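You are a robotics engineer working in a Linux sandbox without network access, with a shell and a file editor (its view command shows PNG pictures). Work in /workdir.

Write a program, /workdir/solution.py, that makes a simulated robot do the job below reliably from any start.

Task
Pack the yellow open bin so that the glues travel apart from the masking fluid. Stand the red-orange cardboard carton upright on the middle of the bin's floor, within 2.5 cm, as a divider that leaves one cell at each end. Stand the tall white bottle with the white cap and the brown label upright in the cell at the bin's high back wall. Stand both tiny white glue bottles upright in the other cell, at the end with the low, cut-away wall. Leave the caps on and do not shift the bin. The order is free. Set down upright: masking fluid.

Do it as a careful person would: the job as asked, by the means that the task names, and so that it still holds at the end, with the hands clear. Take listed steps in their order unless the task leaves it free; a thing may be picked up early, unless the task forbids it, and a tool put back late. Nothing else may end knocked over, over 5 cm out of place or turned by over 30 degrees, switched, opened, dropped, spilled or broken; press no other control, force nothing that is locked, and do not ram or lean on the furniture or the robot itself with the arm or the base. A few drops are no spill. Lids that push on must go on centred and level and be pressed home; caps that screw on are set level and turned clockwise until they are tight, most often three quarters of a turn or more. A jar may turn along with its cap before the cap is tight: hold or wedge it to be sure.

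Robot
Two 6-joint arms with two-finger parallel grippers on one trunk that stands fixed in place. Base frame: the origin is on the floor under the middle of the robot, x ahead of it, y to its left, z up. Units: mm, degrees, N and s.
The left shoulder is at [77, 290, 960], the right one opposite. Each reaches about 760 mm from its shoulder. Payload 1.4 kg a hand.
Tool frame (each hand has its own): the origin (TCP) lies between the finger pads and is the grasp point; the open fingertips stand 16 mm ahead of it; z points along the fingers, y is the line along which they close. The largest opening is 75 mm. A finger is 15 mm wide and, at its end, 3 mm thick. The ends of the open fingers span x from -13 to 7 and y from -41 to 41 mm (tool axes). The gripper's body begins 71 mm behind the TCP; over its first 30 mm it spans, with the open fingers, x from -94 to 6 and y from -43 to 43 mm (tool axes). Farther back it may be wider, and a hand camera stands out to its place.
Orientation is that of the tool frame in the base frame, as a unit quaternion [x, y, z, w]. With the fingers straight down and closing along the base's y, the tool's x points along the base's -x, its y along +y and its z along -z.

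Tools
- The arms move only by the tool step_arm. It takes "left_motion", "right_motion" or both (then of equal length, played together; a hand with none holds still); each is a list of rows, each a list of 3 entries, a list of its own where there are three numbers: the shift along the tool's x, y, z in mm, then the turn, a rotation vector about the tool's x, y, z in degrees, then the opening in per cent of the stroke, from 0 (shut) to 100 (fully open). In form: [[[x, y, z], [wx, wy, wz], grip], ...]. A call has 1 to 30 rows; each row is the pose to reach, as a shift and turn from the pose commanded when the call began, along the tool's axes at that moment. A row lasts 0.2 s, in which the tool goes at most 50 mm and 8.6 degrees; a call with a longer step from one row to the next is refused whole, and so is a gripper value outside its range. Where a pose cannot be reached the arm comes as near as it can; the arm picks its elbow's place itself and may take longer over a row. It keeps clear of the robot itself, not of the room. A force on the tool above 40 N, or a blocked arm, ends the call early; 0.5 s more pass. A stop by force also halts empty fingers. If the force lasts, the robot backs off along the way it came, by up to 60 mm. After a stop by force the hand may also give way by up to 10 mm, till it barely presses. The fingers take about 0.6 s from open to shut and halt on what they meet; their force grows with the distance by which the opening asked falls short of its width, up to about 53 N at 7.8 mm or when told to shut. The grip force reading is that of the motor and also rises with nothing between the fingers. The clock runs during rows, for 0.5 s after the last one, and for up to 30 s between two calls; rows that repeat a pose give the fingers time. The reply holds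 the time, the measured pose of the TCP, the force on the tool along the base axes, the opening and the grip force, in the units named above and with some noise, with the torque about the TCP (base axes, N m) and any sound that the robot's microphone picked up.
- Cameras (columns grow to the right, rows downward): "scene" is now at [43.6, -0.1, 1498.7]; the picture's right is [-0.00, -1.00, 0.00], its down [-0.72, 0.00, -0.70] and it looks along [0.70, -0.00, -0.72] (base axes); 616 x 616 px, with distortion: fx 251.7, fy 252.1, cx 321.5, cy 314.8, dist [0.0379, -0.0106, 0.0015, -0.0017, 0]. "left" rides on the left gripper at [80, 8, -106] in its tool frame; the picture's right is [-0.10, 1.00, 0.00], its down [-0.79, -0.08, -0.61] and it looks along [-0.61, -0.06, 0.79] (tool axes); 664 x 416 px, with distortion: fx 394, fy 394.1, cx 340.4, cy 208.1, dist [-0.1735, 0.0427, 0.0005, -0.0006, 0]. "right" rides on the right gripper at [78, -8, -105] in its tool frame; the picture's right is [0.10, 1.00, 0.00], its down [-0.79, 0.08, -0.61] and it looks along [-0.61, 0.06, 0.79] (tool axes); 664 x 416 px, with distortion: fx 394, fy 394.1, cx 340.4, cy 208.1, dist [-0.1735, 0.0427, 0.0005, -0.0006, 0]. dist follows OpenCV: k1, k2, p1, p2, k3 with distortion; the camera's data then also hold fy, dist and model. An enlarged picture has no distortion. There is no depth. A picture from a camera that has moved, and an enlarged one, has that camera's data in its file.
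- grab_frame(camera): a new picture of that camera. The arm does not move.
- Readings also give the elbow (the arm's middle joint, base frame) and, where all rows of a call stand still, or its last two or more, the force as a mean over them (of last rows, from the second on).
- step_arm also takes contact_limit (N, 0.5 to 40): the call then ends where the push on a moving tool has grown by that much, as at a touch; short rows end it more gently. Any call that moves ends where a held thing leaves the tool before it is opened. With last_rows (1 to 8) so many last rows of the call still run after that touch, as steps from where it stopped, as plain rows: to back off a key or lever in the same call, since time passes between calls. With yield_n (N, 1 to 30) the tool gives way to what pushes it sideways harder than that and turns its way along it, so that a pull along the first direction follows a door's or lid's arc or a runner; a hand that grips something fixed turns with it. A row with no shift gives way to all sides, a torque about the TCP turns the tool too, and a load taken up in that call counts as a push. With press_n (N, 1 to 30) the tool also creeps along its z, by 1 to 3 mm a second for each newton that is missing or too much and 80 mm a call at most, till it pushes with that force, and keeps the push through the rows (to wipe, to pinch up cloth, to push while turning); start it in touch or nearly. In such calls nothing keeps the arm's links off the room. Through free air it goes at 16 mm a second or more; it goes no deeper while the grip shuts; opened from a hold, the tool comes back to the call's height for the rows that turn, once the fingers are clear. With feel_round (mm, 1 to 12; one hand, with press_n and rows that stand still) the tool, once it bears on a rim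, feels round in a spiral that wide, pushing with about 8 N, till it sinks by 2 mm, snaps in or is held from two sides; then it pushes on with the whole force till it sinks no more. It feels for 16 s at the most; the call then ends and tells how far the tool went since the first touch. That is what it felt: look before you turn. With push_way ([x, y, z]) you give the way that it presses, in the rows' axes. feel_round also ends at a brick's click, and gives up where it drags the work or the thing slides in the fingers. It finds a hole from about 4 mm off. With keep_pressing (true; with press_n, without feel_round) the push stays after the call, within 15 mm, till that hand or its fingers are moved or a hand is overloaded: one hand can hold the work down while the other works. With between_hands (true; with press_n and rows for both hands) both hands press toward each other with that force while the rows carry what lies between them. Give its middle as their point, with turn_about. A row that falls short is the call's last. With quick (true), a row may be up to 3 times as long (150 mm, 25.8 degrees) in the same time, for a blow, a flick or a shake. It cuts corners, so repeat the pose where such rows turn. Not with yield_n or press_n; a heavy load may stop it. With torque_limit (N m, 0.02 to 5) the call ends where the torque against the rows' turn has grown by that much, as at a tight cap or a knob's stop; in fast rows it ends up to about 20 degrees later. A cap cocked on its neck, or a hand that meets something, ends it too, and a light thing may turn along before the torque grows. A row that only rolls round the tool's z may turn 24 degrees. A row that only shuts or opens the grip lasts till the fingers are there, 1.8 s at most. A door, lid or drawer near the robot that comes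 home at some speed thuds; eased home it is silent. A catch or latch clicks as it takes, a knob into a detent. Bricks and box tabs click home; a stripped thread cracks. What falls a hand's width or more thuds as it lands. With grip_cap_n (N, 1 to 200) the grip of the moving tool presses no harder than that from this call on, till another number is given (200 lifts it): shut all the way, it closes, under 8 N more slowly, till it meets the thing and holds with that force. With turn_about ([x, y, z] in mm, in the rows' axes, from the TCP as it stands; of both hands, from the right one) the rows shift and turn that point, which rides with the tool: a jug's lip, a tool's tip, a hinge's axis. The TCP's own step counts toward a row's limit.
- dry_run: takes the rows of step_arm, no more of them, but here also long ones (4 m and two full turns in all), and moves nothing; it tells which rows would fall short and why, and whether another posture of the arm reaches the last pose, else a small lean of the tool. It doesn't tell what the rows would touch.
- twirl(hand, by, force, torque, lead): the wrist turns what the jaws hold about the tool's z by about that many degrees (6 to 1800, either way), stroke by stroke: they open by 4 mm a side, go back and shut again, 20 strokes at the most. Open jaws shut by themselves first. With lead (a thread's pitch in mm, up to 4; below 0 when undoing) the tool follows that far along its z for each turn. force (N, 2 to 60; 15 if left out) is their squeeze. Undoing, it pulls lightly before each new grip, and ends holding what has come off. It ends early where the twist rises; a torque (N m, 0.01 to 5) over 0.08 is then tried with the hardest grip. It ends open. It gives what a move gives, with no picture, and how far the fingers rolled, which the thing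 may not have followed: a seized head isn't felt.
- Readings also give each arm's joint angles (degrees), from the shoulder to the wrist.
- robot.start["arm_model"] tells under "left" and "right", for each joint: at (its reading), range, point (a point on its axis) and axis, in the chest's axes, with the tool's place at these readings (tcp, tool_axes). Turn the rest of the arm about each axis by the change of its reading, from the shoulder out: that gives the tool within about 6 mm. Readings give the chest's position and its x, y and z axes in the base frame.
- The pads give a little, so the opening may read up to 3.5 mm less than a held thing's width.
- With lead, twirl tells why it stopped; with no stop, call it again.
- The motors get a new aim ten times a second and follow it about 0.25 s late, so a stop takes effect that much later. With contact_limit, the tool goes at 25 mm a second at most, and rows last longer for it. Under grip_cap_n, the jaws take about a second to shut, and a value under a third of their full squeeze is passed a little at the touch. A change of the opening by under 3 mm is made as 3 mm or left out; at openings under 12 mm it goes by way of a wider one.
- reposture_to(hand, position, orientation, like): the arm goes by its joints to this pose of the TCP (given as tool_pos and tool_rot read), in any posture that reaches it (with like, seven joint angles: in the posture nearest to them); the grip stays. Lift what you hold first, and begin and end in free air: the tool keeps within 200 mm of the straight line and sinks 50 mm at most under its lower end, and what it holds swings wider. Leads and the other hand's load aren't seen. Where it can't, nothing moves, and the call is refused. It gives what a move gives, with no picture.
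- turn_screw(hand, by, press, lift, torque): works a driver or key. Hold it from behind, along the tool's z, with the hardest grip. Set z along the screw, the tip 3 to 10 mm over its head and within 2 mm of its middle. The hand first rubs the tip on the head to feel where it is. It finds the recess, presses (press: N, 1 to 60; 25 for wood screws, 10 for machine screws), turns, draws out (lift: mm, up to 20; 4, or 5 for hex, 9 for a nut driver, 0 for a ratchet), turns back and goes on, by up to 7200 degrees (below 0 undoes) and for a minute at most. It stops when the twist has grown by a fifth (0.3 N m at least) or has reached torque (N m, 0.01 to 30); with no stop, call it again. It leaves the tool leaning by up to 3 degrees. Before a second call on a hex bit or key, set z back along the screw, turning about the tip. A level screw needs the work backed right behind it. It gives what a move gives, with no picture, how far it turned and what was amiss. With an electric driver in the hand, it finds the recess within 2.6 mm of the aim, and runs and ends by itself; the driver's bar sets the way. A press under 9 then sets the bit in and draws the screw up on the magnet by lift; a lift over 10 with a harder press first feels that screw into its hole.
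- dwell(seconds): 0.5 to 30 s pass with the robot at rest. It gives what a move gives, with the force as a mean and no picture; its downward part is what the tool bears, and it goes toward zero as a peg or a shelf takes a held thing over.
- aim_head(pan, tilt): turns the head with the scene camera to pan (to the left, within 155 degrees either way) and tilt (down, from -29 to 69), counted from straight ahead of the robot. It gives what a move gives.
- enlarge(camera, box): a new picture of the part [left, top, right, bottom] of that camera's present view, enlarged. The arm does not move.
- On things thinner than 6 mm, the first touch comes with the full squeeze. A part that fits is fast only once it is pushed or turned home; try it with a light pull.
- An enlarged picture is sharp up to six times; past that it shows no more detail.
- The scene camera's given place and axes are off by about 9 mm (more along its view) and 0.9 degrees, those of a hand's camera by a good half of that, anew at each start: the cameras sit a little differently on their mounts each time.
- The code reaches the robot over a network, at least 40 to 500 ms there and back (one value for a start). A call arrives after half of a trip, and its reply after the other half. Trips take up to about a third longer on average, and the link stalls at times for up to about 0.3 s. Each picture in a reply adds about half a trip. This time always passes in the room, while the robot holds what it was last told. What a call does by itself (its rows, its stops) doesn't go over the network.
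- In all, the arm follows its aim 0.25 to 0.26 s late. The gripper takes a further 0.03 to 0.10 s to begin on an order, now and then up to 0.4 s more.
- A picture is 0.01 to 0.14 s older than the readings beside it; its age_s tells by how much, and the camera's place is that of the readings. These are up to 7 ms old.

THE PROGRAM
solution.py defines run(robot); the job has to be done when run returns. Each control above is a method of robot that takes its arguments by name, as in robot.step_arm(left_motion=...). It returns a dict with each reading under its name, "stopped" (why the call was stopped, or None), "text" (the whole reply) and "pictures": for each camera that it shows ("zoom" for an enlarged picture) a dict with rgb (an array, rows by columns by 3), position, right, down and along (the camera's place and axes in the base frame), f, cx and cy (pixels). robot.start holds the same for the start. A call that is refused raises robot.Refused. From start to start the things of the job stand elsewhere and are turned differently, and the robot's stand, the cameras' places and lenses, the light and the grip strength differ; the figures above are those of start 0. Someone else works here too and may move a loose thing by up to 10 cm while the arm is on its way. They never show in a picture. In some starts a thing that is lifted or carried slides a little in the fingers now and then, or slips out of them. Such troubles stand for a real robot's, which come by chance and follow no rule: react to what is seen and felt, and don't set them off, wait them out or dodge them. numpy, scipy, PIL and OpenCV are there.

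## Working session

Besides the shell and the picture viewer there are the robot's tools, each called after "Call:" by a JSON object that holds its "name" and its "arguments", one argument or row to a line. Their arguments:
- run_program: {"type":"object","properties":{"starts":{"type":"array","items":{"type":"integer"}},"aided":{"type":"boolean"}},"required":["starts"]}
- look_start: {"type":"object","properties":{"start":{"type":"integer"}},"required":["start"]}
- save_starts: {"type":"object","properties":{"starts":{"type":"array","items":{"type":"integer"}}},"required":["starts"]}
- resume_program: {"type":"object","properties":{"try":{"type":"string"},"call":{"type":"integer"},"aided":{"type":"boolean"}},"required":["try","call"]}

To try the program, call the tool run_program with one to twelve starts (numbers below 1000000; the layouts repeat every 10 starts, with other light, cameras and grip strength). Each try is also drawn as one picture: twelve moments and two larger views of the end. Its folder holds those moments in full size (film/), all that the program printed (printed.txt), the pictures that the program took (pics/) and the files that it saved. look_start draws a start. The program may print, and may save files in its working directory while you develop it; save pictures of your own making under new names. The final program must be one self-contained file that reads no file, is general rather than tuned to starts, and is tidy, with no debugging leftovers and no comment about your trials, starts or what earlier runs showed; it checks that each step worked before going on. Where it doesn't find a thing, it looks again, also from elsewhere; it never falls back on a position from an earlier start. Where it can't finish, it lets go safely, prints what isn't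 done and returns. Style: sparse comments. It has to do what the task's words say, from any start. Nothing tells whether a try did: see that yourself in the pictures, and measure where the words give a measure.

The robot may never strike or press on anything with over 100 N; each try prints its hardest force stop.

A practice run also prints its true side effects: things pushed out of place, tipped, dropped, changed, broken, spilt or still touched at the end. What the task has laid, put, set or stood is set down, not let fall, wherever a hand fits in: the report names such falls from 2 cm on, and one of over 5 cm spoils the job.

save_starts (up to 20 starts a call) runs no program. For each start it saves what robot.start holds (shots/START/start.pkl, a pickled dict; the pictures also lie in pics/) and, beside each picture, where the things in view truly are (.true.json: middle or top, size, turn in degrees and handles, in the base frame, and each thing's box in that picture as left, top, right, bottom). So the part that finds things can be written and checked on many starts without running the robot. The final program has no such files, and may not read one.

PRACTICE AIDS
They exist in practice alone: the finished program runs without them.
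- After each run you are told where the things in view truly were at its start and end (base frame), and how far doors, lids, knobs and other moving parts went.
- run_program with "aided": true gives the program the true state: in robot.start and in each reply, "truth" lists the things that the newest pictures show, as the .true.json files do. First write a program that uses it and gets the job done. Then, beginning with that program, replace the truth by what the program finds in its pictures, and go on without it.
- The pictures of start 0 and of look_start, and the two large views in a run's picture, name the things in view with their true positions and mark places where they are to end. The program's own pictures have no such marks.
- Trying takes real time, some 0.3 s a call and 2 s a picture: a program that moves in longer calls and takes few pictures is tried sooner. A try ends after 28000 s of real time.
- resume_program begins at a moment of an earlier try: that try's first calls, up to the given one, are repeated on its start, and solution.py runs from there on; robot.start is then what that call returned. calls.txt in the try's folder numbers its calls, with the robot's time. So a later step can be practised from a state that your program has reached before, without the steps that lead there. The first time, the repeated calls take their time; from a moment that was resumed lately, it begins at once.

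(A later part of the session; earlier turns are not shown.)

View /workdir/dev/m0.png

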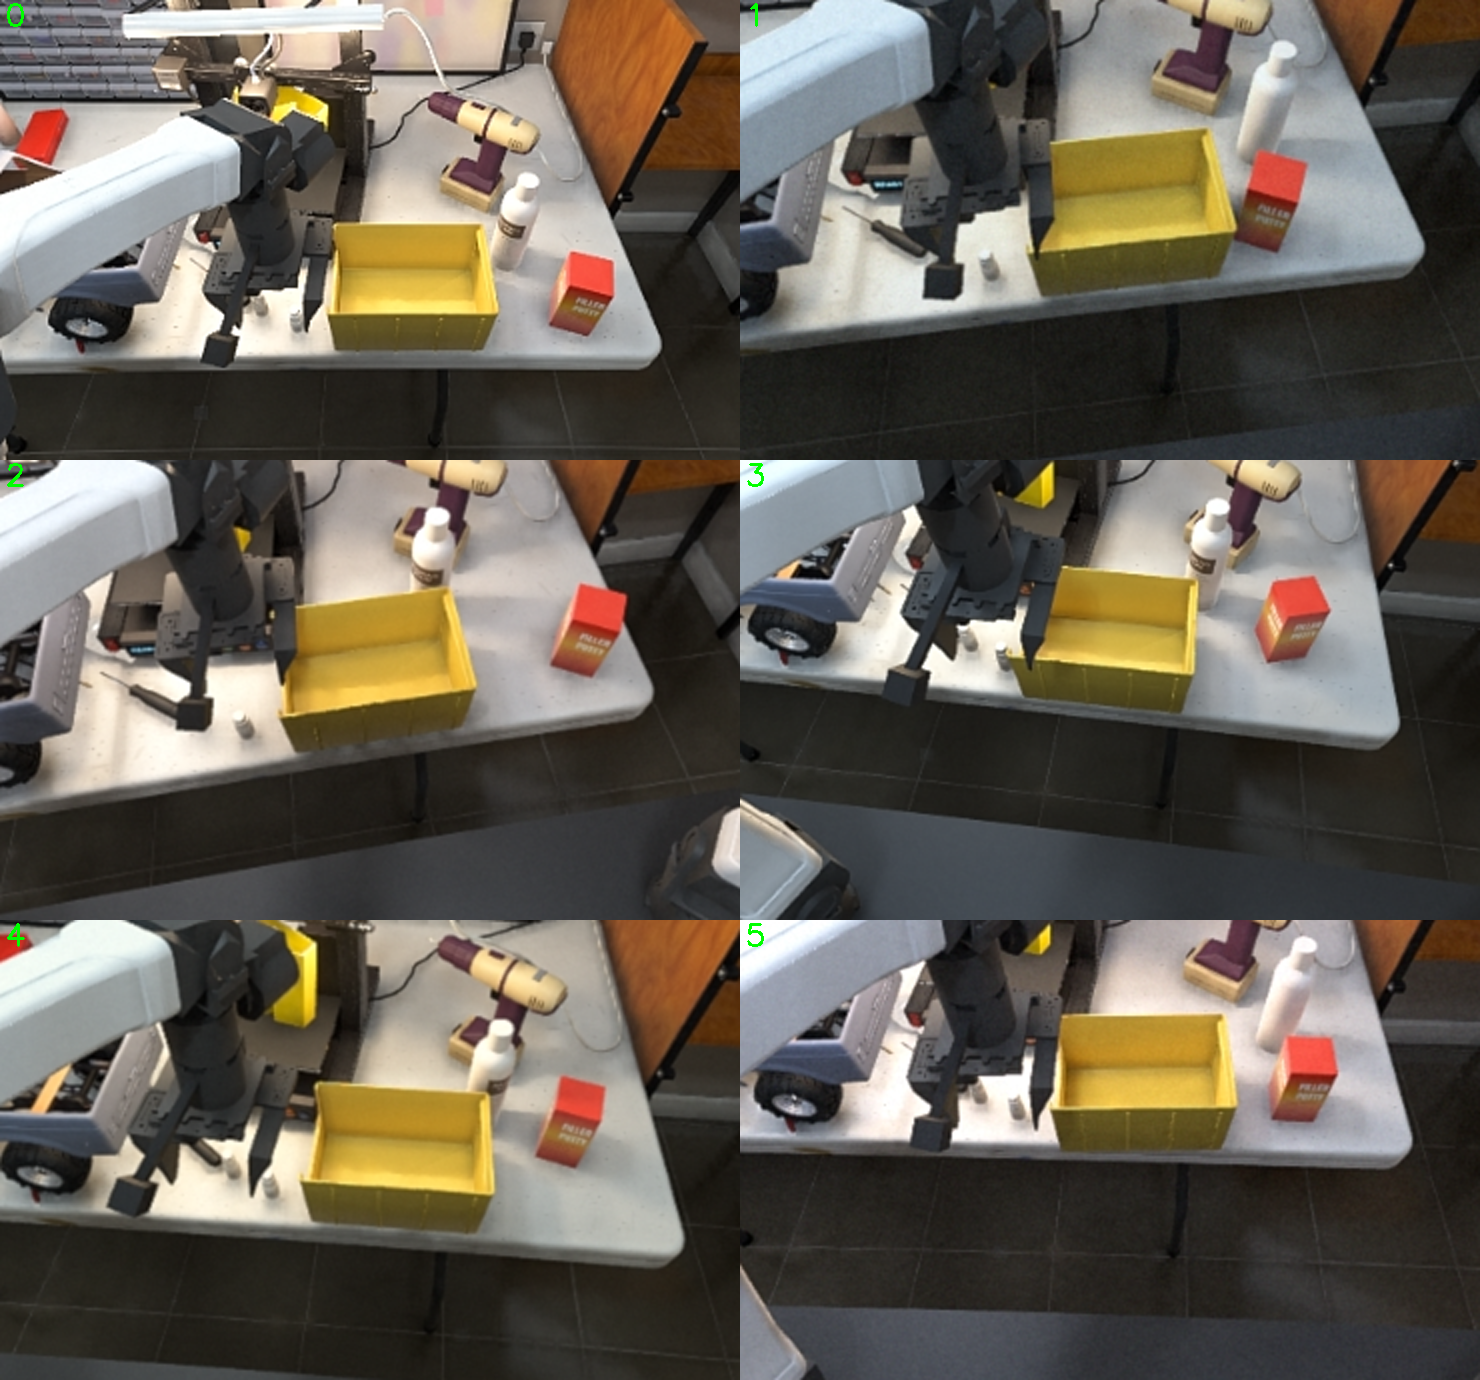

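View /workdir/dev/m1.png

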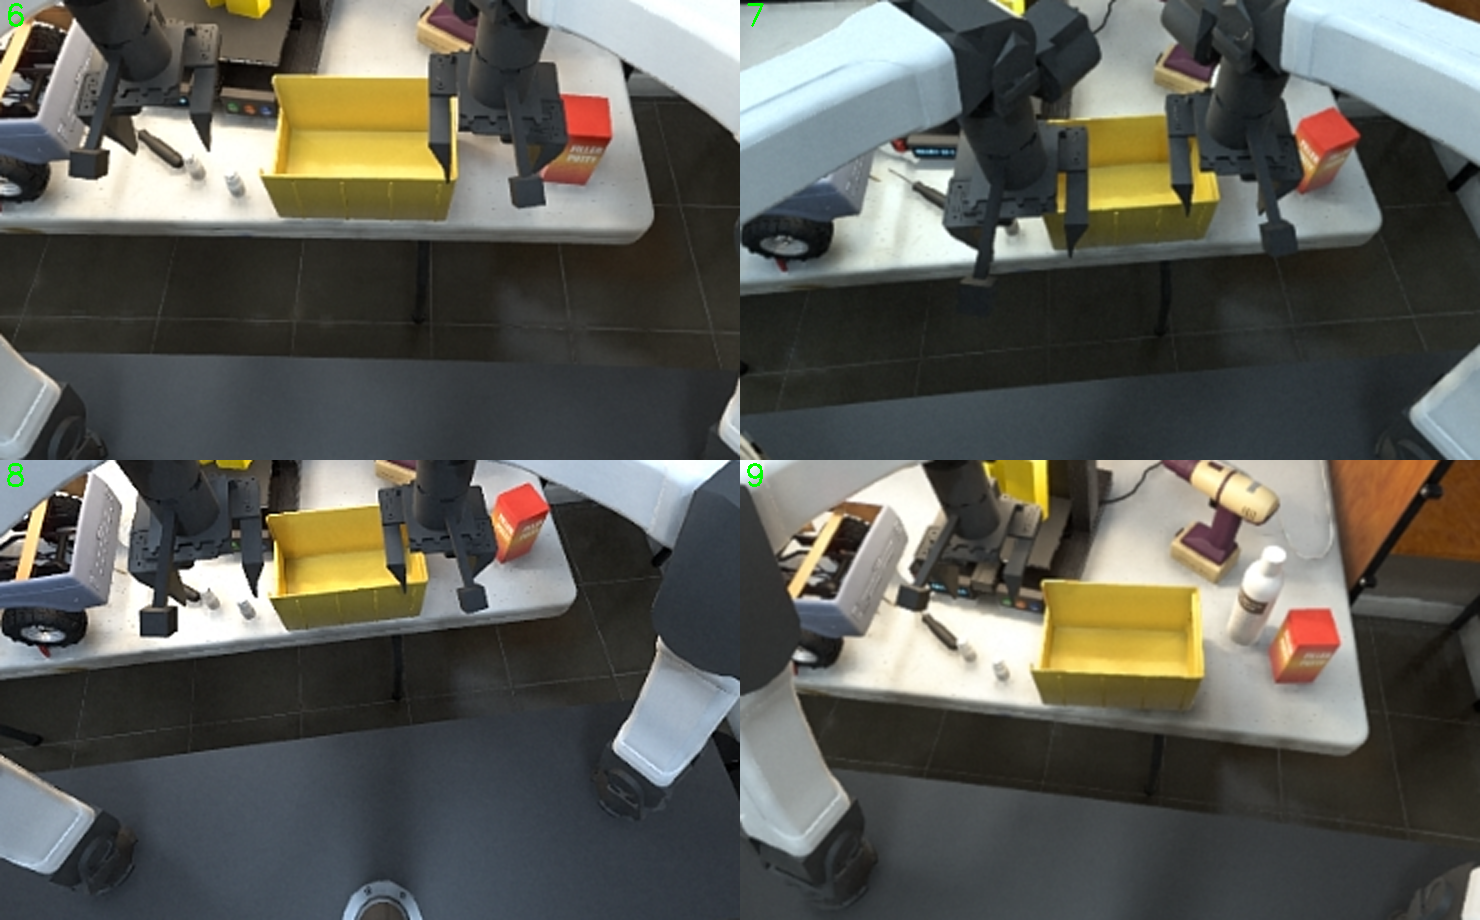

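```bash
cd /workdir/dev; cat > kin.py <<'EOF'
import numpy as np
from scipy.spatial.transform import Rotation as Rot

def rotv(v):
    return Rot.from_rotvec(np.radians(v)).as_matrix()

def hand_rot(heading, pitch):
    down = np.diag([-1.0, 1.0, -1.0])
    return rotv([0, 0, heading]) @ rotv([0, -pitch, 0]) @ down

def axis_rot(a, t):
    K = np.array([[0, -a[2], a[1]], [a[2], 0, -a[0]], [-a[1], a[0], 0]])
    return np.eye(3) + np.sin(t) * K + (1 - np.cos(t)) * K @ K

class Kin:
    def __init__(self, model, chest, axes):
        A = np.array(axes, float).T
        keep = [i for i, r in enumerate(model['range']) if r[1] > r[0]]
        self.keep = keep
        self.q0 = np.array(model['at'], float)[keep]
        self.lo, self.hi = np.array(model['range'], float)[keep].T
        self.pts = np.array(model['point'], float)[keep] @ A.T + chest
        self.ax = np.array(model['axis'], float)[keep] @ A.T
        self.ax /= np.linalg.norm(self.ax, axis=1)[:, None]
        self.p0 = A @ np.array(model['tcp'], float) + chest
        self.R0 = Rot.from_matrix(A @ np.array(model['tool_axes'], float).T).as_matrix()
    def fk(self, q):
        R, t = np.eye(3), np.zeros(3)
        pts, axs = [], []
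        for p, a, d in zip(self.pts, self.ax, np.radians(q - self.q0)):
            pts.append(R @ p + t); axs.append(R @ a)
            M = axis_rot(a, d)
            t = t + R @ (p - M @ p)
            R = R @ M
        return R @ self.p0 + t, R @ self.R0, np.array(pts), np.array(axs)
    def ik(self, p, R, q=None):
        q = self.q0.copy() if q is None else q.copy()
        for _ in range(60):
            P, M, pts, axs = self.fk(q)
            e = np.r_[p - P, 200 * Rot.from_matrix(R @ M.T).as_rotvec()]
            if np.linalg.norm(e) < 0.3:
                return q
            J = np.vstack([np.cross(axs, P - pts).T, 200 * axs.T])
            d = np.degrees(np.linalg.solve(J.T @ J + 40 * np.eye(6), J.T @ e))
            q = np.clip(q + d * min(1, 20 / np.abs(d).max()), self.lo, self.hi)
        return None
EOF
cat > t1.py <<'EOF'
import pickle
from kin import *
np.set_printoptions(precision=0,suppress=True,linewidth=200)
s=pickle.load(open('../shots/0/start.pkl','rb'))
K={h:Kin(s['arm_model'][h],np.array(s['chest position']),s['chest axes']) for h in ('left','right')}
print(hand_rot(0,30).round(2))
def tab(h,p):
    print(h,p)
    for pitch in (0,15,25,35,45,60):
        out=[]
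        for hd in (-90,-60,-45,-30,0,30,45,60,90):
            q=K[h].ik(np.array(p,float),hand_rot(hd,pitch))
            out.append('     --     ' if q is None else '%3d %3d %3d '%(q[2],q[3],min(np.min(q-K[h].lo),np.min(K[h].hi-q))))
        print(pitch,'|'.join(out))
tab('right',[432,76,990]);tab('right',[440,-50,990]);tab('right',[476,-4,990])
tab('right',[606,-214,930]);tab('right',[606,-214,1070]);tab('right',[432,0,1075]);tab('right',[476,-80,1075])
tab('right',[517,-239,990])
tab('left',[484,234,770]);tab('left',[484,234,900]);tab('left',[440,25,770]);tab('left',[440,25,900]);tab('left',[476,70,900]);tab('left',[358,224,770]);tab('left',[397,120,770])
EOF
python3 t1.py
```

```text
[[-1.  0.  0.]
 [ 0.  1.  0.]
 [-0.  0. -1.]]
right [432, 76, 990]
0      --     |     --     |     --     |     --     |     --     |     --     |     --     |     --     |     --     
15      --     |     --     |     --     |     --     |     --     |     --     |     --     |     --     |     --     
25      --     |     --     |     --     |     --     |     --     |     --     |     --     |     --     |     --     
35      --     |     --     |     --     |     --     | 32  73  14 | 55  52  35 | 57  50  37 | 55  52  35 | 33  72  15 
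45      --     |     --     |     --     |     --     | 57  53  34 | 76  32  55 | 78  30  57 | 76  32  55 | 58  52  35 
60      --     |     --     |     --     |     --     | 80  26  41 | 98   3  70 |101   1  73 | 99   3  71 | 80  25  42 
right [440, -50, 990]
0      --     |     --     |     --     |     --     |     --     |     --     |     --     |     --     |     --     
15      --     |     --     |     --     |     --     | 42  82   5 | 45  78   9 | 44  79   8 | 43  80   7 |     --     
25      --     |     --     |     --     | 49  81   6 | 63  64  23 | 68  58  29 | 67  59  28 | 65  62  25 | 53  76  11 
35      --     |     --     |     --     | 60  72  15 | 79  49  38 | 85  41  46 | 84  42  45 | 81  46  41 | 65  66  21 
45      --     |     --     |     --     | 68  65  22 | 92  35  52 |100  24  63 | 99  25  62 | 95  31  56 | 75  56  31 
60      --     |     --     |     --     | 80  54  29 |110  10  50 |119  -1  55 |118   0  56 |113   5  57 | 89  40  32 
right [476, -4, 990]
0      --     |     --     |     --     |     --     |     --     |     --     |     --     |     --     |     --     
15      --     |     --     |     --     |     --     |     --     |     --     |     --     |     --     |     --     
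25      --     |     --     |     --     |     --     | 19  84   3 | 37  70  17 | 37  71  16 | 31  76  11 |     --     
35      --     |     --     |     --     |     --     | 55  58  29 | 65  47  40 | 65  48  39 | 61  52  35 | 35  77  10 
45      --     |     --     |     --     | 34  80   7 | 73  41  46 | 84  28  59 | 83  29  58 | 79  34  53 | 55  61  26 
60      --     |     --     |     --     | 54  64  23 | 94  14  50 |105   0  69 |105   1  69 |100   6  60 | 75  39  34 
right [606, -214, 930]
0      --     |     --     |     --     |     --     |     --     |     --     |     --     |     --     |     --     
15      --     |     --     |     --     |     --     |     --     |     --     |     --     |     --     |     --     
25      --     |     --     |     --     |     --     | 22  70  17 |     --     |     --     |     --     |     --     
35      --     |     --     | 20  76  11 | 46  55  32 | 61  41  46 | 57  44  43 | 49  53  34 | 29  70  17 |     --     
45      --     |     --     | 49  54  33 | 66  36  51 | 80  20  67 | 77  24  63 | 68  34  53 | 53  50  37 |     --     
60      --     | 32  71  16 | 70  30  35 | 87   9  47 |101  -8  73 | 98  -4  65 | 89   6  50 | 74  25  37 |     --     
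right [606, -214, 1070]
0      --     |     --     |     --     |     --     |     --     |     --     |     --     |     --     |     --     
15      --     |     --     |     --     |     --     |     --     |     --     |     --     |     --     |     --     
25      --     |     --     |     --     |     --     |     --     |     --     |     --     |     --     |     --     
35      --     |     --     |     --     |     --     |     --     |     --     |     --     |     --     |     --     
45      --     |     --     |     --     |     --     | 39  56  31 | 30  63  24 |     --     |     --     |     --     
60      --     |     --     |     --     | 57  40  47 | 76  22  65 | 72  26  61 | 61  37  50 | 33  61  26 |     --     
right [432, 0, 1075]
0      --     |     --     |     --     |     --     |     --     |     --     |     --     |     --     |     --     
15      --     |     --     |     --     |     --     |     --     |     --     |     --     |     --     |     --     
25      --     |     --     |     --     |     --     |     --     |     --     |     --     |     --     |     --     
35      --     |     --     |     --     |     --     | 29  83   4 | 49  66  21 | 49  66  21 | 45  70  17 |     --     
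45      --     |     --     |     --     |     --     | 57  61  26 | 72  46  41 | 72  46  41 | 68  50  37 | 42  76  11 
60      --     |     --     |     --     |     --     | 82  35  46 | 96  19  68 | 96  18  69 | 93  22  63 | 69  51  36 
right [476, -80, 1075]
0      --     |     --     |     --     |     --     |     --     |     --     |     --     |     --     |     --     
15      --     |     --     |     --     |     --     |     --     |     --     |     --     |     --     |     --     
25      --     |     --     |     --     |     --     |     --     |     --     |     --     |     --     |     --     
35      --     |     --     |     --     |     --     | 46  72  15 | 53  64  23 | 50  67  20 | 43  74  13 |     --     
45      --     |     --     |     --     | 33  85   2 | 68  52  35 | 75  45  42 | 72  47  40 | 65  55  32 |     --     
60      --     |     --     |     --     | 61  63  24 | 91  26  56 | 98  18  69 | 96  21  66 | 89  29  52 | 52  73  14 
right [517, -239, 990]
0      --     |     --     |     --     |     --     |     --     |     --     |     --     |     --     |     --     
15      --     |     --     |     --     | 36  85   2 | 40  80   7 | 39  82   5 | 36  85   2 |     --     |     --     
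25      --     | 42  86   1 | 52  75  12 | 59  67  20 | 65  59  28 | 63  62  25 | 59  67  20 | 52  75  12 |     --     
35      --     | 52  78   9 | 66  63  24 | 75  52  35 | 83  42  45 | 80  45  42 | 75  52  35 | 66  63  24 |     --     
45      --     | 61  72  15 | 77  52  35 | 88  38  49 | 98  25  62 | 95  29  58 | 88  38  49 | 77  52  35 |     --     
60      --     | 71  64  23 | 92  33  35 |106  14  47 |117   0  57 |113   3  61 |106  14  47 | 92  33  35 |     --     
left [484, 234, 770]
0  84  46  41 | 76  50  37 | 73  52  35 | 71  53  34 | 70  53  34 | 73  51  36 | 77  50  37 | 81  48  39 | 89  44  24 
15  88  43  37 | 92  34  53 | 93  31  56 | 94  28  59 | 94  27  60 | 93  31  56 | 91  35  52 | 90  39  48 | 86  49  18 
25  90  42  33 |100  24  63 |104  17  70 |106  12  68 |108  10  66 |103  18  69 | 99  25  62 | 94  34  46 | 82  53  13 
35  90  42  29 |108  13  58 |114   3  60 |118  -4  56 |119  -7  55 |113   4  61 |106  16  57 | 98  30  44 | 77  60   8 
45  88  44  24 |114   3  49 |122 -12  52 |127 -21  47 |130 -26  44 |121  -9  53 |112   6  48 |100  26  41 | 70  69   0 
60  83  53  13 |122 -16  35 |132 -38  42 |138 -52  35 |141 -57  30 |130 -35  44 |119 -10  33 |101  23  28 |     --     
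left [484, 234, 900]
0  70  70  17 | 60  74  13 | 56  76  11 | 53  77  10 | 52  78   9 | 57  75  12 | 61  74  13 | 66  72  15 | 75  68  19 
15  74  67  20 | 77  58  29 | 79  55  32 | 80  53  34 | 80  52  35 | 79  56  31 | 77  59  28 | 75  63  24 | 71  73  14 
25  75  66  21 | 87  49  38 | 91  42  45 | 94  38  49 | 95  36  51 | 91  43  44 | 86  50  37 | 81  58  29 | 67  77  10 
35  77  66  21 | 96  39  48 |102  29  58 |107  23  64 |108  20  66 |101  31  56 | 94  41  46 | 85  54  33 | 62  84   3 
45  77  68  19 |104  29  49 |112  15  58 |118   7  56 |120   3  54 |111  17  56 |102  32  48 | 89  51  36 |     --     
60  74  75  12 |115  10  35 |126  -8  47 |133 -19  41 |136 -23  38 |125  -5  45 |112  15  33 | 94  46  28 |     --     
left [440, 25, 770]
0  57  59  28 | 48  64  23 | 46  65  22 | 46  65  22 | 52  62  25 | 61  57  30 | 67  55  32 | 72  52  27 |     --     
15  76  42  45 | 79  36  51 | 79  34  53 | 79  34  53 | 78  38  49 | 75  45  42 | 72  50  37 | 70  55  21 |     --     
25  86  32  55 | 93  19  68 | 95  16  71 | 95  16  71 | 91  23  64 | 81  39  48 | 74  49  33 | 66  60  17 |     --     
35  93  21  58 |105   2  69 |108  -1  66 |108  -2  66 |102   8  66 | 86  33  48 | 75  49  30 | 61  66  12 |     --     
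45 100  11  48 |116 -15  58 |119 -20  55 |119 -21  55 |111  -7  59 | 90  27  44 | 74  51  25 | 53  75   5 |     --     
60 108  -6  34 |127 -44  43 |131 -50  37 |131 -51  36 |122 -33  48 | 94  19  29 | 68  58  16 |     --     |     --     
left [440, 25, 900]
0  32  87   0 |     --     |     --     |     --     |     --     | 40  83   4 | 48  79   8 | 56  76  11 |     --     
15  59  66  21 | 63  60  27 | 64  58  29 | 64  58  29 | 62  62  25 | 58  70  17 | 55  75  12 | 51  80   7 |     --     
25  71  56  31 | 80  43  44 | 82  40  47 | 82  40  47 | 77  47  40 | 66  63  24 | 58  73  14 | 47  85   2 |     --     
35  81  45  42 | 94  27  60 | 97  23  64 | 97  23  64 | 90  33  54 | 73  56  31 | 59  73  14 |     --     |     --     
45  90  35  48 |107  11  67 |110   6  64 |110   5  64 |102  18  59 | 79  51  36 | 60  73  14 |     --     |     --     
60 102  17  34 |123 -15  51 |127 -21  47 |127 -21  47 |117  -7  48 | 86  42  29 | 58  79   8 |     --     |     --     
left [476, 70, 900]
0      --     |     --     |     --     |     --     |     --     |     --     | 40  83   4 | 48  79   8 | 61  74   3 
15  55  70  17 | 59  62  25 | 60  60  27 | 61  59  28 | 59  62  25 | 55  69  18 | 52  74  13 | 49  79   8 |     --     
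25  65  61  26 | 76  46  41 | 79  42  45 | 80  41  46 | 77  45  42 | 66  59  28 | 58  69  18 | 48  81   6 |     --     
35  74  53  34 | 90  31  56 | 94  25  62 | 95  23  64 | 91  30  57 | 76  51  36 | 63  66  21 | 46  84   3 |     --     
45  81  45  42 |102  15  62 |107   8  67 |109   5  65 |103  14  64 | 83  42  45 | 67  63  24 |     --     |     --     
60  91  31  31 |118 -10  53 |124 -19  50 |126 -21  48 |119 -12  55 | 94  27  32 | 70  62  25 |     --     |     --     
left [358, 224, 770]
0 121  30  49 |116  32  55 |114  33  54 |113  33  54 |113  33  54 |115  32  55 |118  31  56 |121  30  51 |127  27  21 
15 125  25  42 |128  17  46 |129  14  45 |129  12  45 |129  12  45 |128  17  46 |127  20  47 |126  25  44 |123  34  13 
25 127  24  37 |135   7  39 |138   1  36 |140  -1  34 |140  -2  34 |135   7  39 |132  14  42 |128  23  39 |119  40   6 
35 128  24  31 |142  -2  32 |146 -12  28 |149 -18  25 |150 -18  24 |142  -3  32 |136   9  38 |129  22  33 |     --     
45 127  26  25 |147 -13  27 |154 -28  20 |158 -38  16 |159 -39  15 |148 -14  26 |139   4  35 |128  24  27 |     --     
60 122  35  10 |153 -33  21 |163 -61  11 |168 -78   6 |168 -79   6 |154 -36  20 |140  -1  28 |124  32  13 |     --     
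left [397, 120, 770]
0  96  41  46 | 91  43  44 | 89  44  43 | 88  44  43 | 90  43  44 | 95  41  46 | 98  40  47 |102  38  36 |109  35   5 
15 106  30  56 |108  23  64 |109  21  65 |109  20  65 |108  22  65 |106  29  58 |105  33  45 |103  38  29 |     --     
25 111  23  54 |118   9  56 |120   5  54 |121   4  53 |119   8  55 |112  21  58 |108  30  41 |103  39  24 |     --     
35 116  17  51 |128  -4  46 |131 -10  43 |132 -13  42 |129  -6  45 |118  14  56 |110  28  37 |101  43  19 |     --     
45 119  12  45 |136 -20  38 |140 -29  34 |142 -32  32 |137 -23  37 |122   7  46 |110  28  33 | 97  48  12 |     --     
60 122   4  29 |145 -49  29 |151 -62  23 |153 -67  20 |147 -53  27 |126  -4  30 |108  31  24 |     --     |     --     
```

```bash
cd /workdir/dev; cat > base.py <<'EOF'
import pickle
class Arm:
    def __init__(self, robot, hand, state):
        self.robot, self.hand, self.S = robot, hand, state
        s = robot.start
        self.kin = Kin(s['arm_model'][hand], np.array(s['chest position']), s['chest axes']) if 'arm_model' in s else None
        self.grip = 100
    def pose(self):
        r = self.S['r']
        return np.array(r[self.hand + '_tool_pos']), Rot.from_quat(r[self.hand + '_tool_rot']).as_matrix()
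    def move(self, p, R=None, step=35, turn=7, grip=None, **kw):
        p0, R0 = self.pose()
        R = R0 if R is None else R
        if grip is not None: self.grip = grip
        d = R0.T @ (np.array(p, float) - p0)
        w = np.degrees(Rot.from_matrix(R0.T @ R).as_rotvec())
        n = int(max(1, np.ceil(max(np.linalg.norm(d) / step, np.linalg.norm(w) / turn))))
        rows = [[list(map(float, d * (i + 1) / n)), list(map(float, w * (i + 1) / n)), self.grip] for i in range(n)]
        r = self.robot.step_arm(**{self.hand + '_motion': rows}, **kw)
        self.S['r'] = r
        p1, R1 = self.pose()
        print(self.hand, 'move', np.round(p), 'err', np.round(p1 - p, 1), np.round(np.degrees(Rot.from_matrix(R1 @ R.T).as_rotvec()), 1), 'F', r[self.hand + '_contact_force'], 'w', r[self.hand + '_width'], r['stopped'], r['clock'], list(r['pictures']))
        return r
LOG = []
def keep(tag, r):
    LOG.append((tag, r))
    pickle.dump(LOG, open('log.pkl', 'wb'))
    return r
def project(c, P):
    d = np.array(P, float) - c['position']
    x, y = d @ c['right'] / (d @ c['along']), d @ c['down'] / (d @ c['along'])
    if 'dist' in c:
        k1, k2, p1, p2, k3 = c['dist']; r2 = x * x + y * y
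        g = 1 + k1 * r2 + k2 * r2 * r2
        x, y = x * g + 2 * p1 * x * y + p2 * (r2 + 2 * x * x), y * g + p1 * (r2 + 2 * y * y) + 2 * p2 * x * y
    return np.array([c['cx'] + c['f'] * x, c['cy'] + c.get('fy', c['f']) * y])
EOF
cat > e1.py <<'EOF'
def run(robot):
    S = {'r': robot.start}
    L, R = Arm(robot, 'left', S), Arm(robot, 'right', S)
    sc = robot.start['pictures']['scene']
    def zoom(tag, P, half):
        u = project(sc, P)
        return keep(tag, robot.enlarge(camera='scene', box=[int(u[0] - half), int(u[1] - half), int(u[0] + half), int(u[1] + half)]))
    r = L.move([300, 120, 1020], hand_rot(0, 20))
    print(r['text'])
    r = L.move([330, 330, 1100], hand_rot(0, 45))
    r = L.move([330, 330, 1100], hand_rot(0, 45))
    r = keep('scene', robot.grab_frame(camera='scene'))
    print(r['text'], r.keys())
    r = zoom('bin', [440, -50, 800], 55)
    print(r['text'], r.keys(), {k: v for k, v in r['pictures']['zoom'].items() if k != 'rgb'})
    zoom('glue', [420, 150, 760], 50)
    zoom('right', [480, -270, 830], 50)
    zoom('all', [460, -50, 800], 130)
    R.move([330, -250, 1100], hand_rot(30, 60))
    keep('a', R.move([330, -100, 1100], hand_rot(90, 90)))
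    keep('a', R.move([330, -100, 1100], hand_rot(90, 90)))
    zoom('g1', [330, -170, 1100], 100)
    M = hand_rot(90, 90) @ rotv([0, 0, 90])
    keep('a', R.move([330, -100, 1100], M))
    keep('a', R.move([330, -100, 1100], M))
    zoom('g2', [330, -170, 1100], 100)
    keep('a', R.move([330, -100, 1100], M, grip=0))
    keep('a', R.move([330, -100, 1100], M, grip=0))
    zoom('g3', [330, -170, 1100], 100)
    M = hand_rot(90, 90) @ rotv([0, 0, -50])
    keep('a', R.move([330, -100, 1100], hand_rot(90, 90), grip=100))
    keep('a', R.move([330, -100, 1100], M, grip=100))
    zoom('g4', [330, -170, 1100], 100)
    keep('a', R.move([330, -100, 1100], hand_rot(90, 90), grip=100))
    R.move([330, -300, 1100], hand_rot(30, 60))
    keep('l1', L.move([380, 220, 950], hand_rot(-45, 25)))
    keep('l2', L.move([408, 124, 900], hand_rot(-90, 20)))
    keep('l3', L.move([408, 124, 900], hand_rot(-90, 20)))
    zoom('g5', [408, 124, 950], 80)
    keep('l4', L.move([440, 25, 920], hand_rot(-90, 20)))
    keep('l4', L.move([440, 25, 920], hand_rot(-90, 20)))
    zoom('g6', [440, 25, 920], 80)
EOF
cat kin.py base.py e1.py > ../solution.py
```

```text
(no output)
```

Call:
{"name": "run_program", "arguments": {
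  "starts": [0],
  "aided": true
}}

```text
start 0: the program ran to its end; ended at 35 s after 30 calls; force stops 0; side effects: none; picture: runs/002_start0/film.png
truly, at the start (base frame, mm): putty carton middle [429.0, -310.0, 802.0], turned -17.0 degrees; parts bin top [440.0, -50.0, 744.0], turned 180.0 degrees; masking fluid bottle middle [533.0, -225.0, 842.0], turned -96.0 degrees; glue bottle middle [408.0, 124.0, 762.0], turned -90.0 degrees; glue bottle middle [434.0, 184.0, 762.0], turned -90.0 degrees; lid middle [408.0, 124.0, 784.0], turned -90.0 degrees; lid middle [434.0, 184.0, 784.0], turned -90.0 degrees; parts bin middle [440.0, -50.0, 802.0], turned 180.0 degrees; cool button middle [523.0, 94.0, 770.0], slid to -0.0 (shut 0.0, open 3.0); preheat button middle [526.0, 118.0, 770.0], slid to -0.0 (shut 0.0, open 3.0); print button middle [528.0, 142.0, 770.0], slid to -0.0 (shut 0.0, open 3.0); hex driver middle [485.0, 264.0, 750.0], turned 54.0 degrees; printer power switch middle [535.0, 56.0, 765.0], turned to 12.0 degrees (shut -12.0, open 12.0); print head middle [647.0, 181.0, 1011.0], slid to -0.0 (shut -90.0, open 30.0); left rear truck wheel middle [404.0, 419.0, 793.0], turned to 0.0 degrees (shut 0.0, open 360.0); light bar switch middle [562.0, 304.0, 765.0], turned to 12.0 degrees (shut -12.0, open 12.0)
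truly, at the end (base frame, mm): putty carton middle [429.0, -310.0, 802.0], turned -17.0 degrees; parts bin top [440.0, -50.0, 744.0], turned 180.0 degrees; masking fluid bottle middle [533.0, -225.0, 842.0], turned -96.0 degrees; glue bottle middle [408.0, 124.0, 762.0], turned -90.0 degrees; glue bottle middle [434.0, 184.0, 762.0], turned -90.0 degrees; parts bin middle [440.0, -50.0, 802.0], turned 180.0 degrees; lid middle [408.0, 124.0, 784.0], turned -90.0 degrees; printer power switch middle [535.0, 56.0, 765.0], turned to 12.0 degrees (shut -12.0, open 12.0); cool button middle [523.0, 94.0, 770.0], slid to -0.0 (shut 0.0, open 3.0); preheat button middle [526.0, 118.0, 770.0], slid to -0.0 (shut 0.0, open 3.0); print button middle [528.0, 142.0, 770.0], slid to -0.0 (shut 0.0, open 3.0); lid middle [434.0, 184.0, 784.0], turned -90.0 degrees; lid middle [533.0, -225.0, 930.0], turned -96.0 degrees; print head middle [647.0, 181.0, 1011.0], slid to -0.0 (shut -90.0, open 30.0); hex driver middle [485.0, 264.0, 750.0], turned 54.0 degrees; pleated test print middle [688.0, 162.0, 913.0], turned -89.0 degrees
truly, parts that move: cool button slides from 0 (shut) to 3 (open) mm: -0 at the start, -0 to -0 on the way, -0 at the end; preheat button slides from 0 (shut) to 3 (open) mm: -0 at the start, -0 to -0 on the way, -0 at the end; print button slides from 0 (shut) to 3 (open) mm: -0 at the start, -0 to -0 on the way, -0 at the end; printer power switch turns from -12 (shut) to 12 (open) degrees: 12 at the start, 12 to 12 on the way, 12 at the end; print head slides from -90 (shut) to 30 (open) mm: -0 at the start, -0 to -0 on the way, -0 at the end; left rear truck wheel turns from 0 (shut) to 360 (open) degrees: 0 at the start, 0 to 0 on the way, 0 at the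 end; light bar switch turns from -12 (shut) to 12 (open) degrees: 12 at the start, 12 to 12 on the way, 12 at the end; printer gantry slides from -158 (shut) to 60 (open) mm: -0 at the start, -0 to -0 on the way, -0 at the end
nts allow a turn about the tool's z of: [160.0, -80.0]
chest position: [0.1, 0.2, 959.8]
chest axes: [[1.0, 0.0, 0.0], [0.0, 1.0, 0.0], [0.0, 0.0, 1.0]]
head pan, tilt: [-0.1, 45.8]
left move [ 330  330 1100] err [-1.6  0.  -1.5] [0.  0.2 0.5] F [1.1, 1.2, 2.8] w 75.0 None 3.2 []
left move [ 330  330 1100] err [-0.5 -0.4 -0.6] [ 0.  -0.1  0. ] F [-0.5, -0.1, -2.9] w 75.0 None 3.9 []
taken dict_keys(['stopped', 'text', 'taken', 'truth', 'pictures'])
5.61 times; it has an f, cx and cy of its own dict_keys(['stopped', 'text', '5.61 times; it has an f, cx and cy of its own', 'truth', 'pictures']) {'position': array([ 4.3600e+01, -1.0000e-01,  1.4987e+03]), 'right': array([-0.0018, -1.    ,  0.    ]), 'down': array([-0.7169,  0.0013, -0.6972]), 'along': array([ 0.6972, -0.0013, -0.7169]), 'f': 1412.5, 'cx': 221.0, 'cy': -54.0, 'age_s': 0.037}
right move [ 330 -250 1100] err [ 1.3 -0.2  1. ] [-0.2  0.2  0.1] F [2.4, -3.7, 3.7] w 75.0 None 7.1 []
right move [ 330 -100 1100] err [-1.  -0.7  2.2] [ 0.  -0.8 -0.6] F [-0.9, -1.2, 1.2] w 75.0 None 9.7 []
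right move [ 330 -100 1100] err [ 0.1  0.4 -1.4] [0.1 0.3 0.2] F [1.7, -0.5, 2.0] w 75.0 None 10.5 []
right move [ 330 -100 1100] err [-0.3  2.1  1.9] [ 0.2 -0.4  0.1] F [0.5, 0.9, 2.1] w 75.0 None 13.8 []
right move [ 330 -100 1100] err [ 0.2  0.1 -0.9] [0.2 0.2 0. ] F [2.7, 1.5, 0.6] w 75.0 None 14.6 []
right move [ 330 -100 1100] err [ 0.2 -0.3 -3.4] [-0.2  0.6  0.2] F [2.1, 0.6, -0.4] w 0.0 None 16.0 []
right move [ 330 -100 1100] err [ 0.2 -0.6 -4.5] [-0.3  0.8  0.2] F [-0.7, 1.9, -4.5] w 0.0 None 16.8 []
right move [ 330 -100 1100] err [ 1.9 -1.6  6.9] [ 0.2 -0.9  0.1] F [3.9, 0.5, 1.8] w 74.8 None 20.0 []
right move [ 330 -100 1100] err [-0.9 -0.2 -1.2] [-0.1  0.5  0. ] F [0.3, -1.1, 0.2] w 74.8 None 22.2 []
right move [ 330 -100 1100] err [-2.9  2.  -2.5] [ 0.  -0.6 -0.1] F [-4.1, 0.4, -0.7] w 74.8 None 24.5 []
right move [ 330 -300 1100] err [ 3.6  0.7 -2. ] [0.2 0.2 0.4] F [2.6, 1.2, 0.6] w 74.8 None 27.1 []
left move [380 220 950] err [-2.4  0.8  2.4] [ 0.4 -0.   0.3] F [-1.3, 1.1, -0.6] w 75.0 None 29.4 []
left move [408 124 900] err [ 0.8 -0.3  2.8] [-0.4 -0.9 -0.2] F [-6.9, 3.3, -1.8] w 75.0 None 31.3 []
left move [408 124 900] err [ 0.2 -0.4  0.6] [-0.1 -0.1 -0.3] F [-6.8, 3.6, -2.4] w 75.0 None 32.2 []
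left move [440  25 920] err [ 0.5 -1.3  2.4] [-0.7  0.1 -0.4] F [-10.0, 6.6, -3.0] w 75.0 None 33.7 []
left move [440  25 920] err [ 1.9 -1.   0.3] [-0.  -0.2  0. ] F [0.6, 0.2, 0.3] w 75.0 None 34.5 []
```

```bash
cd /workdir/runs/002_start0; ls -R . | head -80; head -c 3000 printed.txt; cat calls.txt
```

```text
.:
calls.txt
film
film.png
log.pkl
pics
printed.txt
solution.py

./film:
00_0s.png
01_4s.png
02_4s.png
03_10s.png
04_16s.png
05_16s.png
06_22s.png
07_22s.png
08_29s.png
09_34s.png
10_34s.png
11_35s.png

./pics:
000_left.json
000_left.png
000_right.json
000_right.png
000_scene.json
000_scene.png
004_scene.json
004_scene.png
005_zoom.json
005_zoom.png
006_zoom.json
006_zoom.png
007_zoom.json
007_zoom.png
008_zoom.json
008_zoom.png
013_zoom.json
013_zoom.png
016_zoom.json
016_zoom.png
020_zoom.json
020_zoom.png
024_zoom.json
024_zoom.png
031_zoom.json
031_zoom.png
035_zoom.json
035_zoom.png
left move [ 300  120 1020] err [ 0.   0.3 -1. ] [ 0.   0.5 -0.2] F [-1.1, 1.4, -1.5] w 75.0 None 1.2 []
clock: 1.2
left_tool_pos: [300.0, 120.3, 1019.0]
left_tool_rot: [0.002, 0.986, 0.0, 0.169]
left_contact_force: [-1.1, 1.4, -1.5]
left_ft_torque: [-0.03, -0.01, -0.05]
left_width: 75.0
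left_finger_force: 0.0
left_joint angles: [38.4, 0.0, 0.0, 95.1, 69.4, 101.8, 36.6]
left_elbow: [76.1, 288.1, 1224.0]
right_tool_pos: [246.6, -482.2, 1020.6]
right_tool_rot: [0.001, 1.0, -0.005, -0.001]
right_contact_force: [-0.1, -0.4, -0.2]
right_ft_torque: [0.03, -0.04, 0.0]
right_width: 75.0
right_finger_force: 0.0
right_joint angles: [-38.0, 5.1, 0.0, 90.1, 84.6, 90.5, -37.9]
right_elbow: [93.9, -326.7, 1223.2]
left joints allow a turn about the tool's z of: [160.0, -80.0]
chest position: [0.1, 0.2, 959.8]
chest axes: [[1.0, 0.0, 0.0], [0.0, 1.0, 0.0], [0.0, 0.0, 1.0]]
head pan, tilt: [-0.1, 45.8]
left move [ 330  330 1100] err [-1.6  0.  -1.5] [0.  0.2 0.5] F [1.1, 1.2, 2.8] w 75.0 None 3.2 []
left move [ 330  330 1100] err [-0.5 -0.4 -0.6] [ 0.  -0.1  0. ] F [-0.5, -0.1, -2.9] w 75.0 None 3.9 []
taken dict_keys(['stopped', 'text', 'taken', 'truth', 'pictures'])
5.61 times; it has an f, cx and cy of its own dict_keys(['stopped', 'text', '5.61 times; it has an f, cx and cy of its own', 'truth', 'pictures']) {'position': array([ 4.3600e+01, -1.0000e-01,  1.4987e+03]), 'right': array([-0.0018, -1.    ,  0.    ]), 'down': array([-0.7169,  0.0013, -0.6972]), 'along': array([ 0.6972, -0.0013, -0.7169]), 'f': 1412.5, 'cx': 221.0, 'cy': -54.0, 'age_s': 0.037}
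right move [ 330 -250 1100] err [ 1.3 -0.2  1. ] [-0.2  0.2  0.1] F [2.4, -3.7, 3.7] w 75.0 None 7.1 []
right move [ 330 -100 1100] err [-1.  -0.7  2.2] [ 0.  -0.8 -0.6] F [-0.9, -1.2, 1.2] w 75.0 None 9.7 []
right move [ 330 -100 1100] err [ 0.1  0.4 -1.4] [0.1 0.3 0.2] F [1.7, -0.5, 2.0] w 75.0 None 10.5 []
right move [ 330 -100 1100] err [-0.3  2.1  1.9] [ 0.2 -0.4  0.1] F [0.5, 0.9, 2.1] w 75.0 None 13.8 []
right move [ 330 -100 1100] err [ 0.2  0.1 -0.9] [0.2 0.2 0. ] F [2.7, 1.5, 0.6] w 75.0 None 14.6 []
right move [ 330 -100 1100] err [ 0.2 -0.3 -3.4] [-0.2  0.6  0.2] F [2.1, 0.6, -0.4] w 0.0 None 16.0 []
right move [ 330 -100 1100] err [ 0.2 -0.6 -4.5] [-0.3  0.8  0.2] F [-0.7, 1.9, -4.5] w 0.0 None 16.8 []
right move [ 330 -100 1100] err [ 1.9 -1.6  6.9] [ 0.2 -0.9  0.1] F [3.9, 0.5, 1.8] w 74.8 None 20.0 []
right move [ 330 -100 1100] err [-0.9 -0.2 -1.2] [-0.1  0.5  0. ] F [0.3, -1.1, 0.2] w 74.8 None 22.2 []
right move [ 330 -100 1100] err [-2.9  2.  -2.5] [ 0.  -0.6 -0.1] F [-4.1, 0.4, -0.7] w 74.8 None 24.5 []
right move [ 330 -300 1100] err [ 3.6  0.7 -2. ] [0.2 0.2 0.4] F [2.6, 1.2, 0.6] w 74.8 None 27.1 []
left move [380 220 950] err [-2.4  0.8  2.4] [ 0.4 -0.   0.3] F [-1.3, 1.1, -0.6] w 75.0 None 29.4 []
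left move [408 124 900] err [ 0.8 -0.3  2.8] [-0.4 -0.9 -0.2] F [-6.9, 3.3, -1.8] w 75.0 None 31.3 []
left move [408 124 900] err [ 0.2 -0.4  0.6] [-0.1 -0.1 -0.3] F [-6.8, 3.6, -2.4] w 75.0 1 1.2 s step_arm
2 3.2 s step_arm
3 3.9 s step_arm
4 4.0 s grab_frame
5 4.1 s enlarge
6 4.2 s enlarge
7 4.3 s enlarge
8 4.4 s enlarge
9 7.1 s step_arm
10 9.7 s step_arm
11 10.5 s step_arm
12 10.6 s enlarge
13 13.8 s step_arm
14 14.6 s step_arm
15 14.6 s enlarge
16 16.0 s step_arm
17 16.8 s step_arm
18 16.8 s enlarge
19 20.0 s step_arm
20 22.2 s step_arm
21 22.3 s enlarge
22 24.5 s step_arm
23 27.1 s step_arm
24 29.4 s step_arm
25 31.3 s step_arm
26 32.2 s step_arm
27 32.3 s enlarge
28 33.7 s step_arm
29 34.5 s step_arm
30 34.5 s enlarge
```

View /workdir/runs/002_start0/film.png

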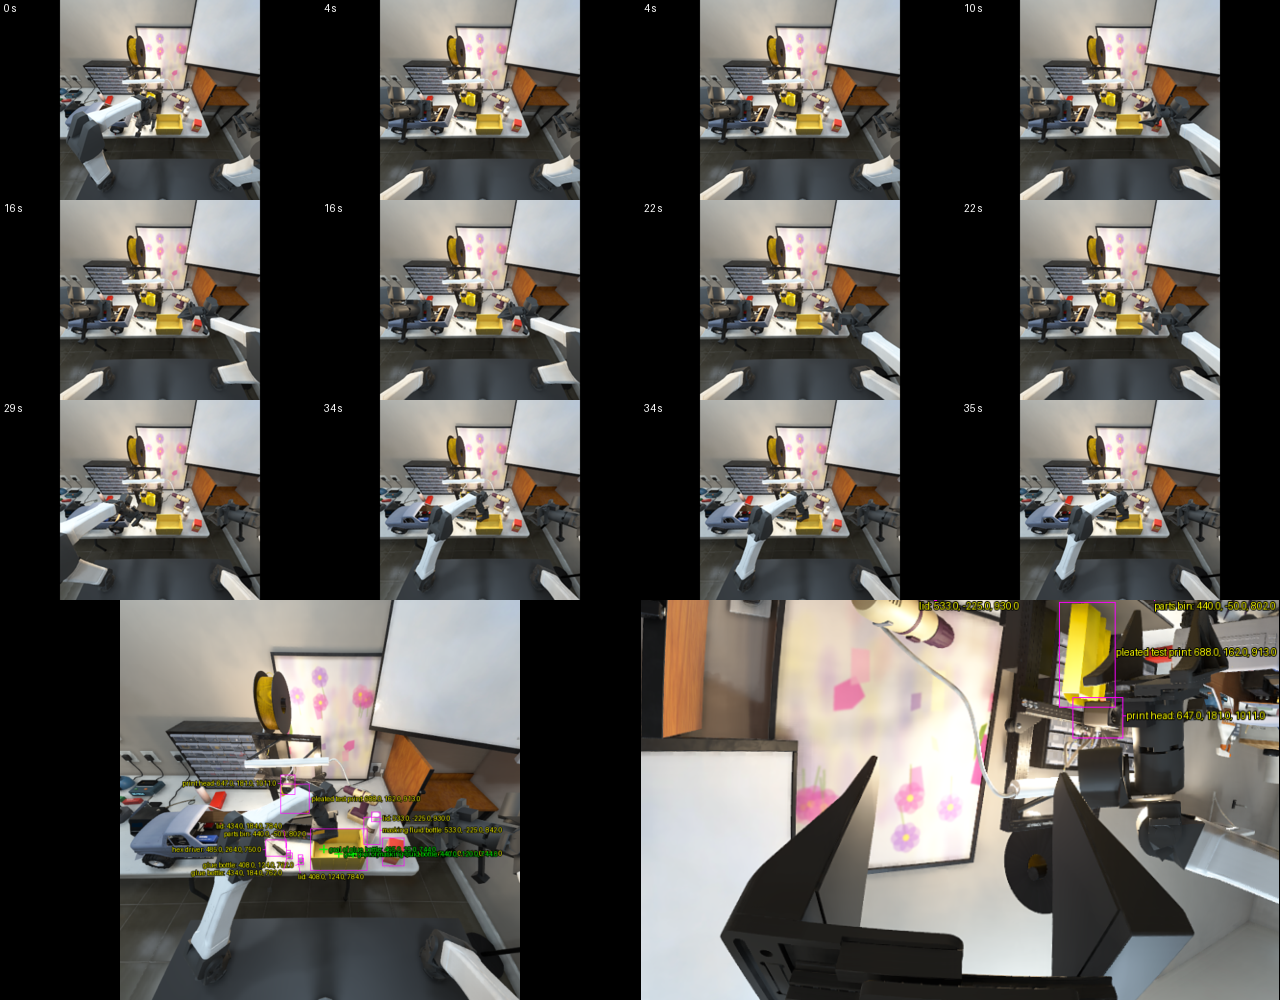

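```bash
cd /workdir/runs/002_start0/pics; python3 -c "
import cv2,numpy as np
def m(fs,o):
    ims=[cv2.imread(f) for f in fs]; print([i.shape for i in ims])
    ims=[cv2.resize(i,(616,616)) for i in ims]
    while len(ims)%2: ims.append(ims[0]*0)
    cv2.imwrite('/workdir/dev/'+o,np.vstack([np.hstack(ims[i:i+2]) for i in range(0,len(ims),2)]))
m(['005_zoom.png','006_zoom.png','007_zoom.png','008_zoom.png'],'m0.png')
m(['013_zoom.png','016_zoom.png','020_zoom.png','024_zoom.png','031_zoom.png','035_zoom.png'],'m1.png')
"
```

```text
[(616, 616, 3), (616, 616, 3), (616, 616, 3), (616, 616, 3)]
[(616, 616, 3), (616, 616, 3), (616, 616, 3), (616, 616, 3), (616, 616, 3), (616, 616, 3)]
```

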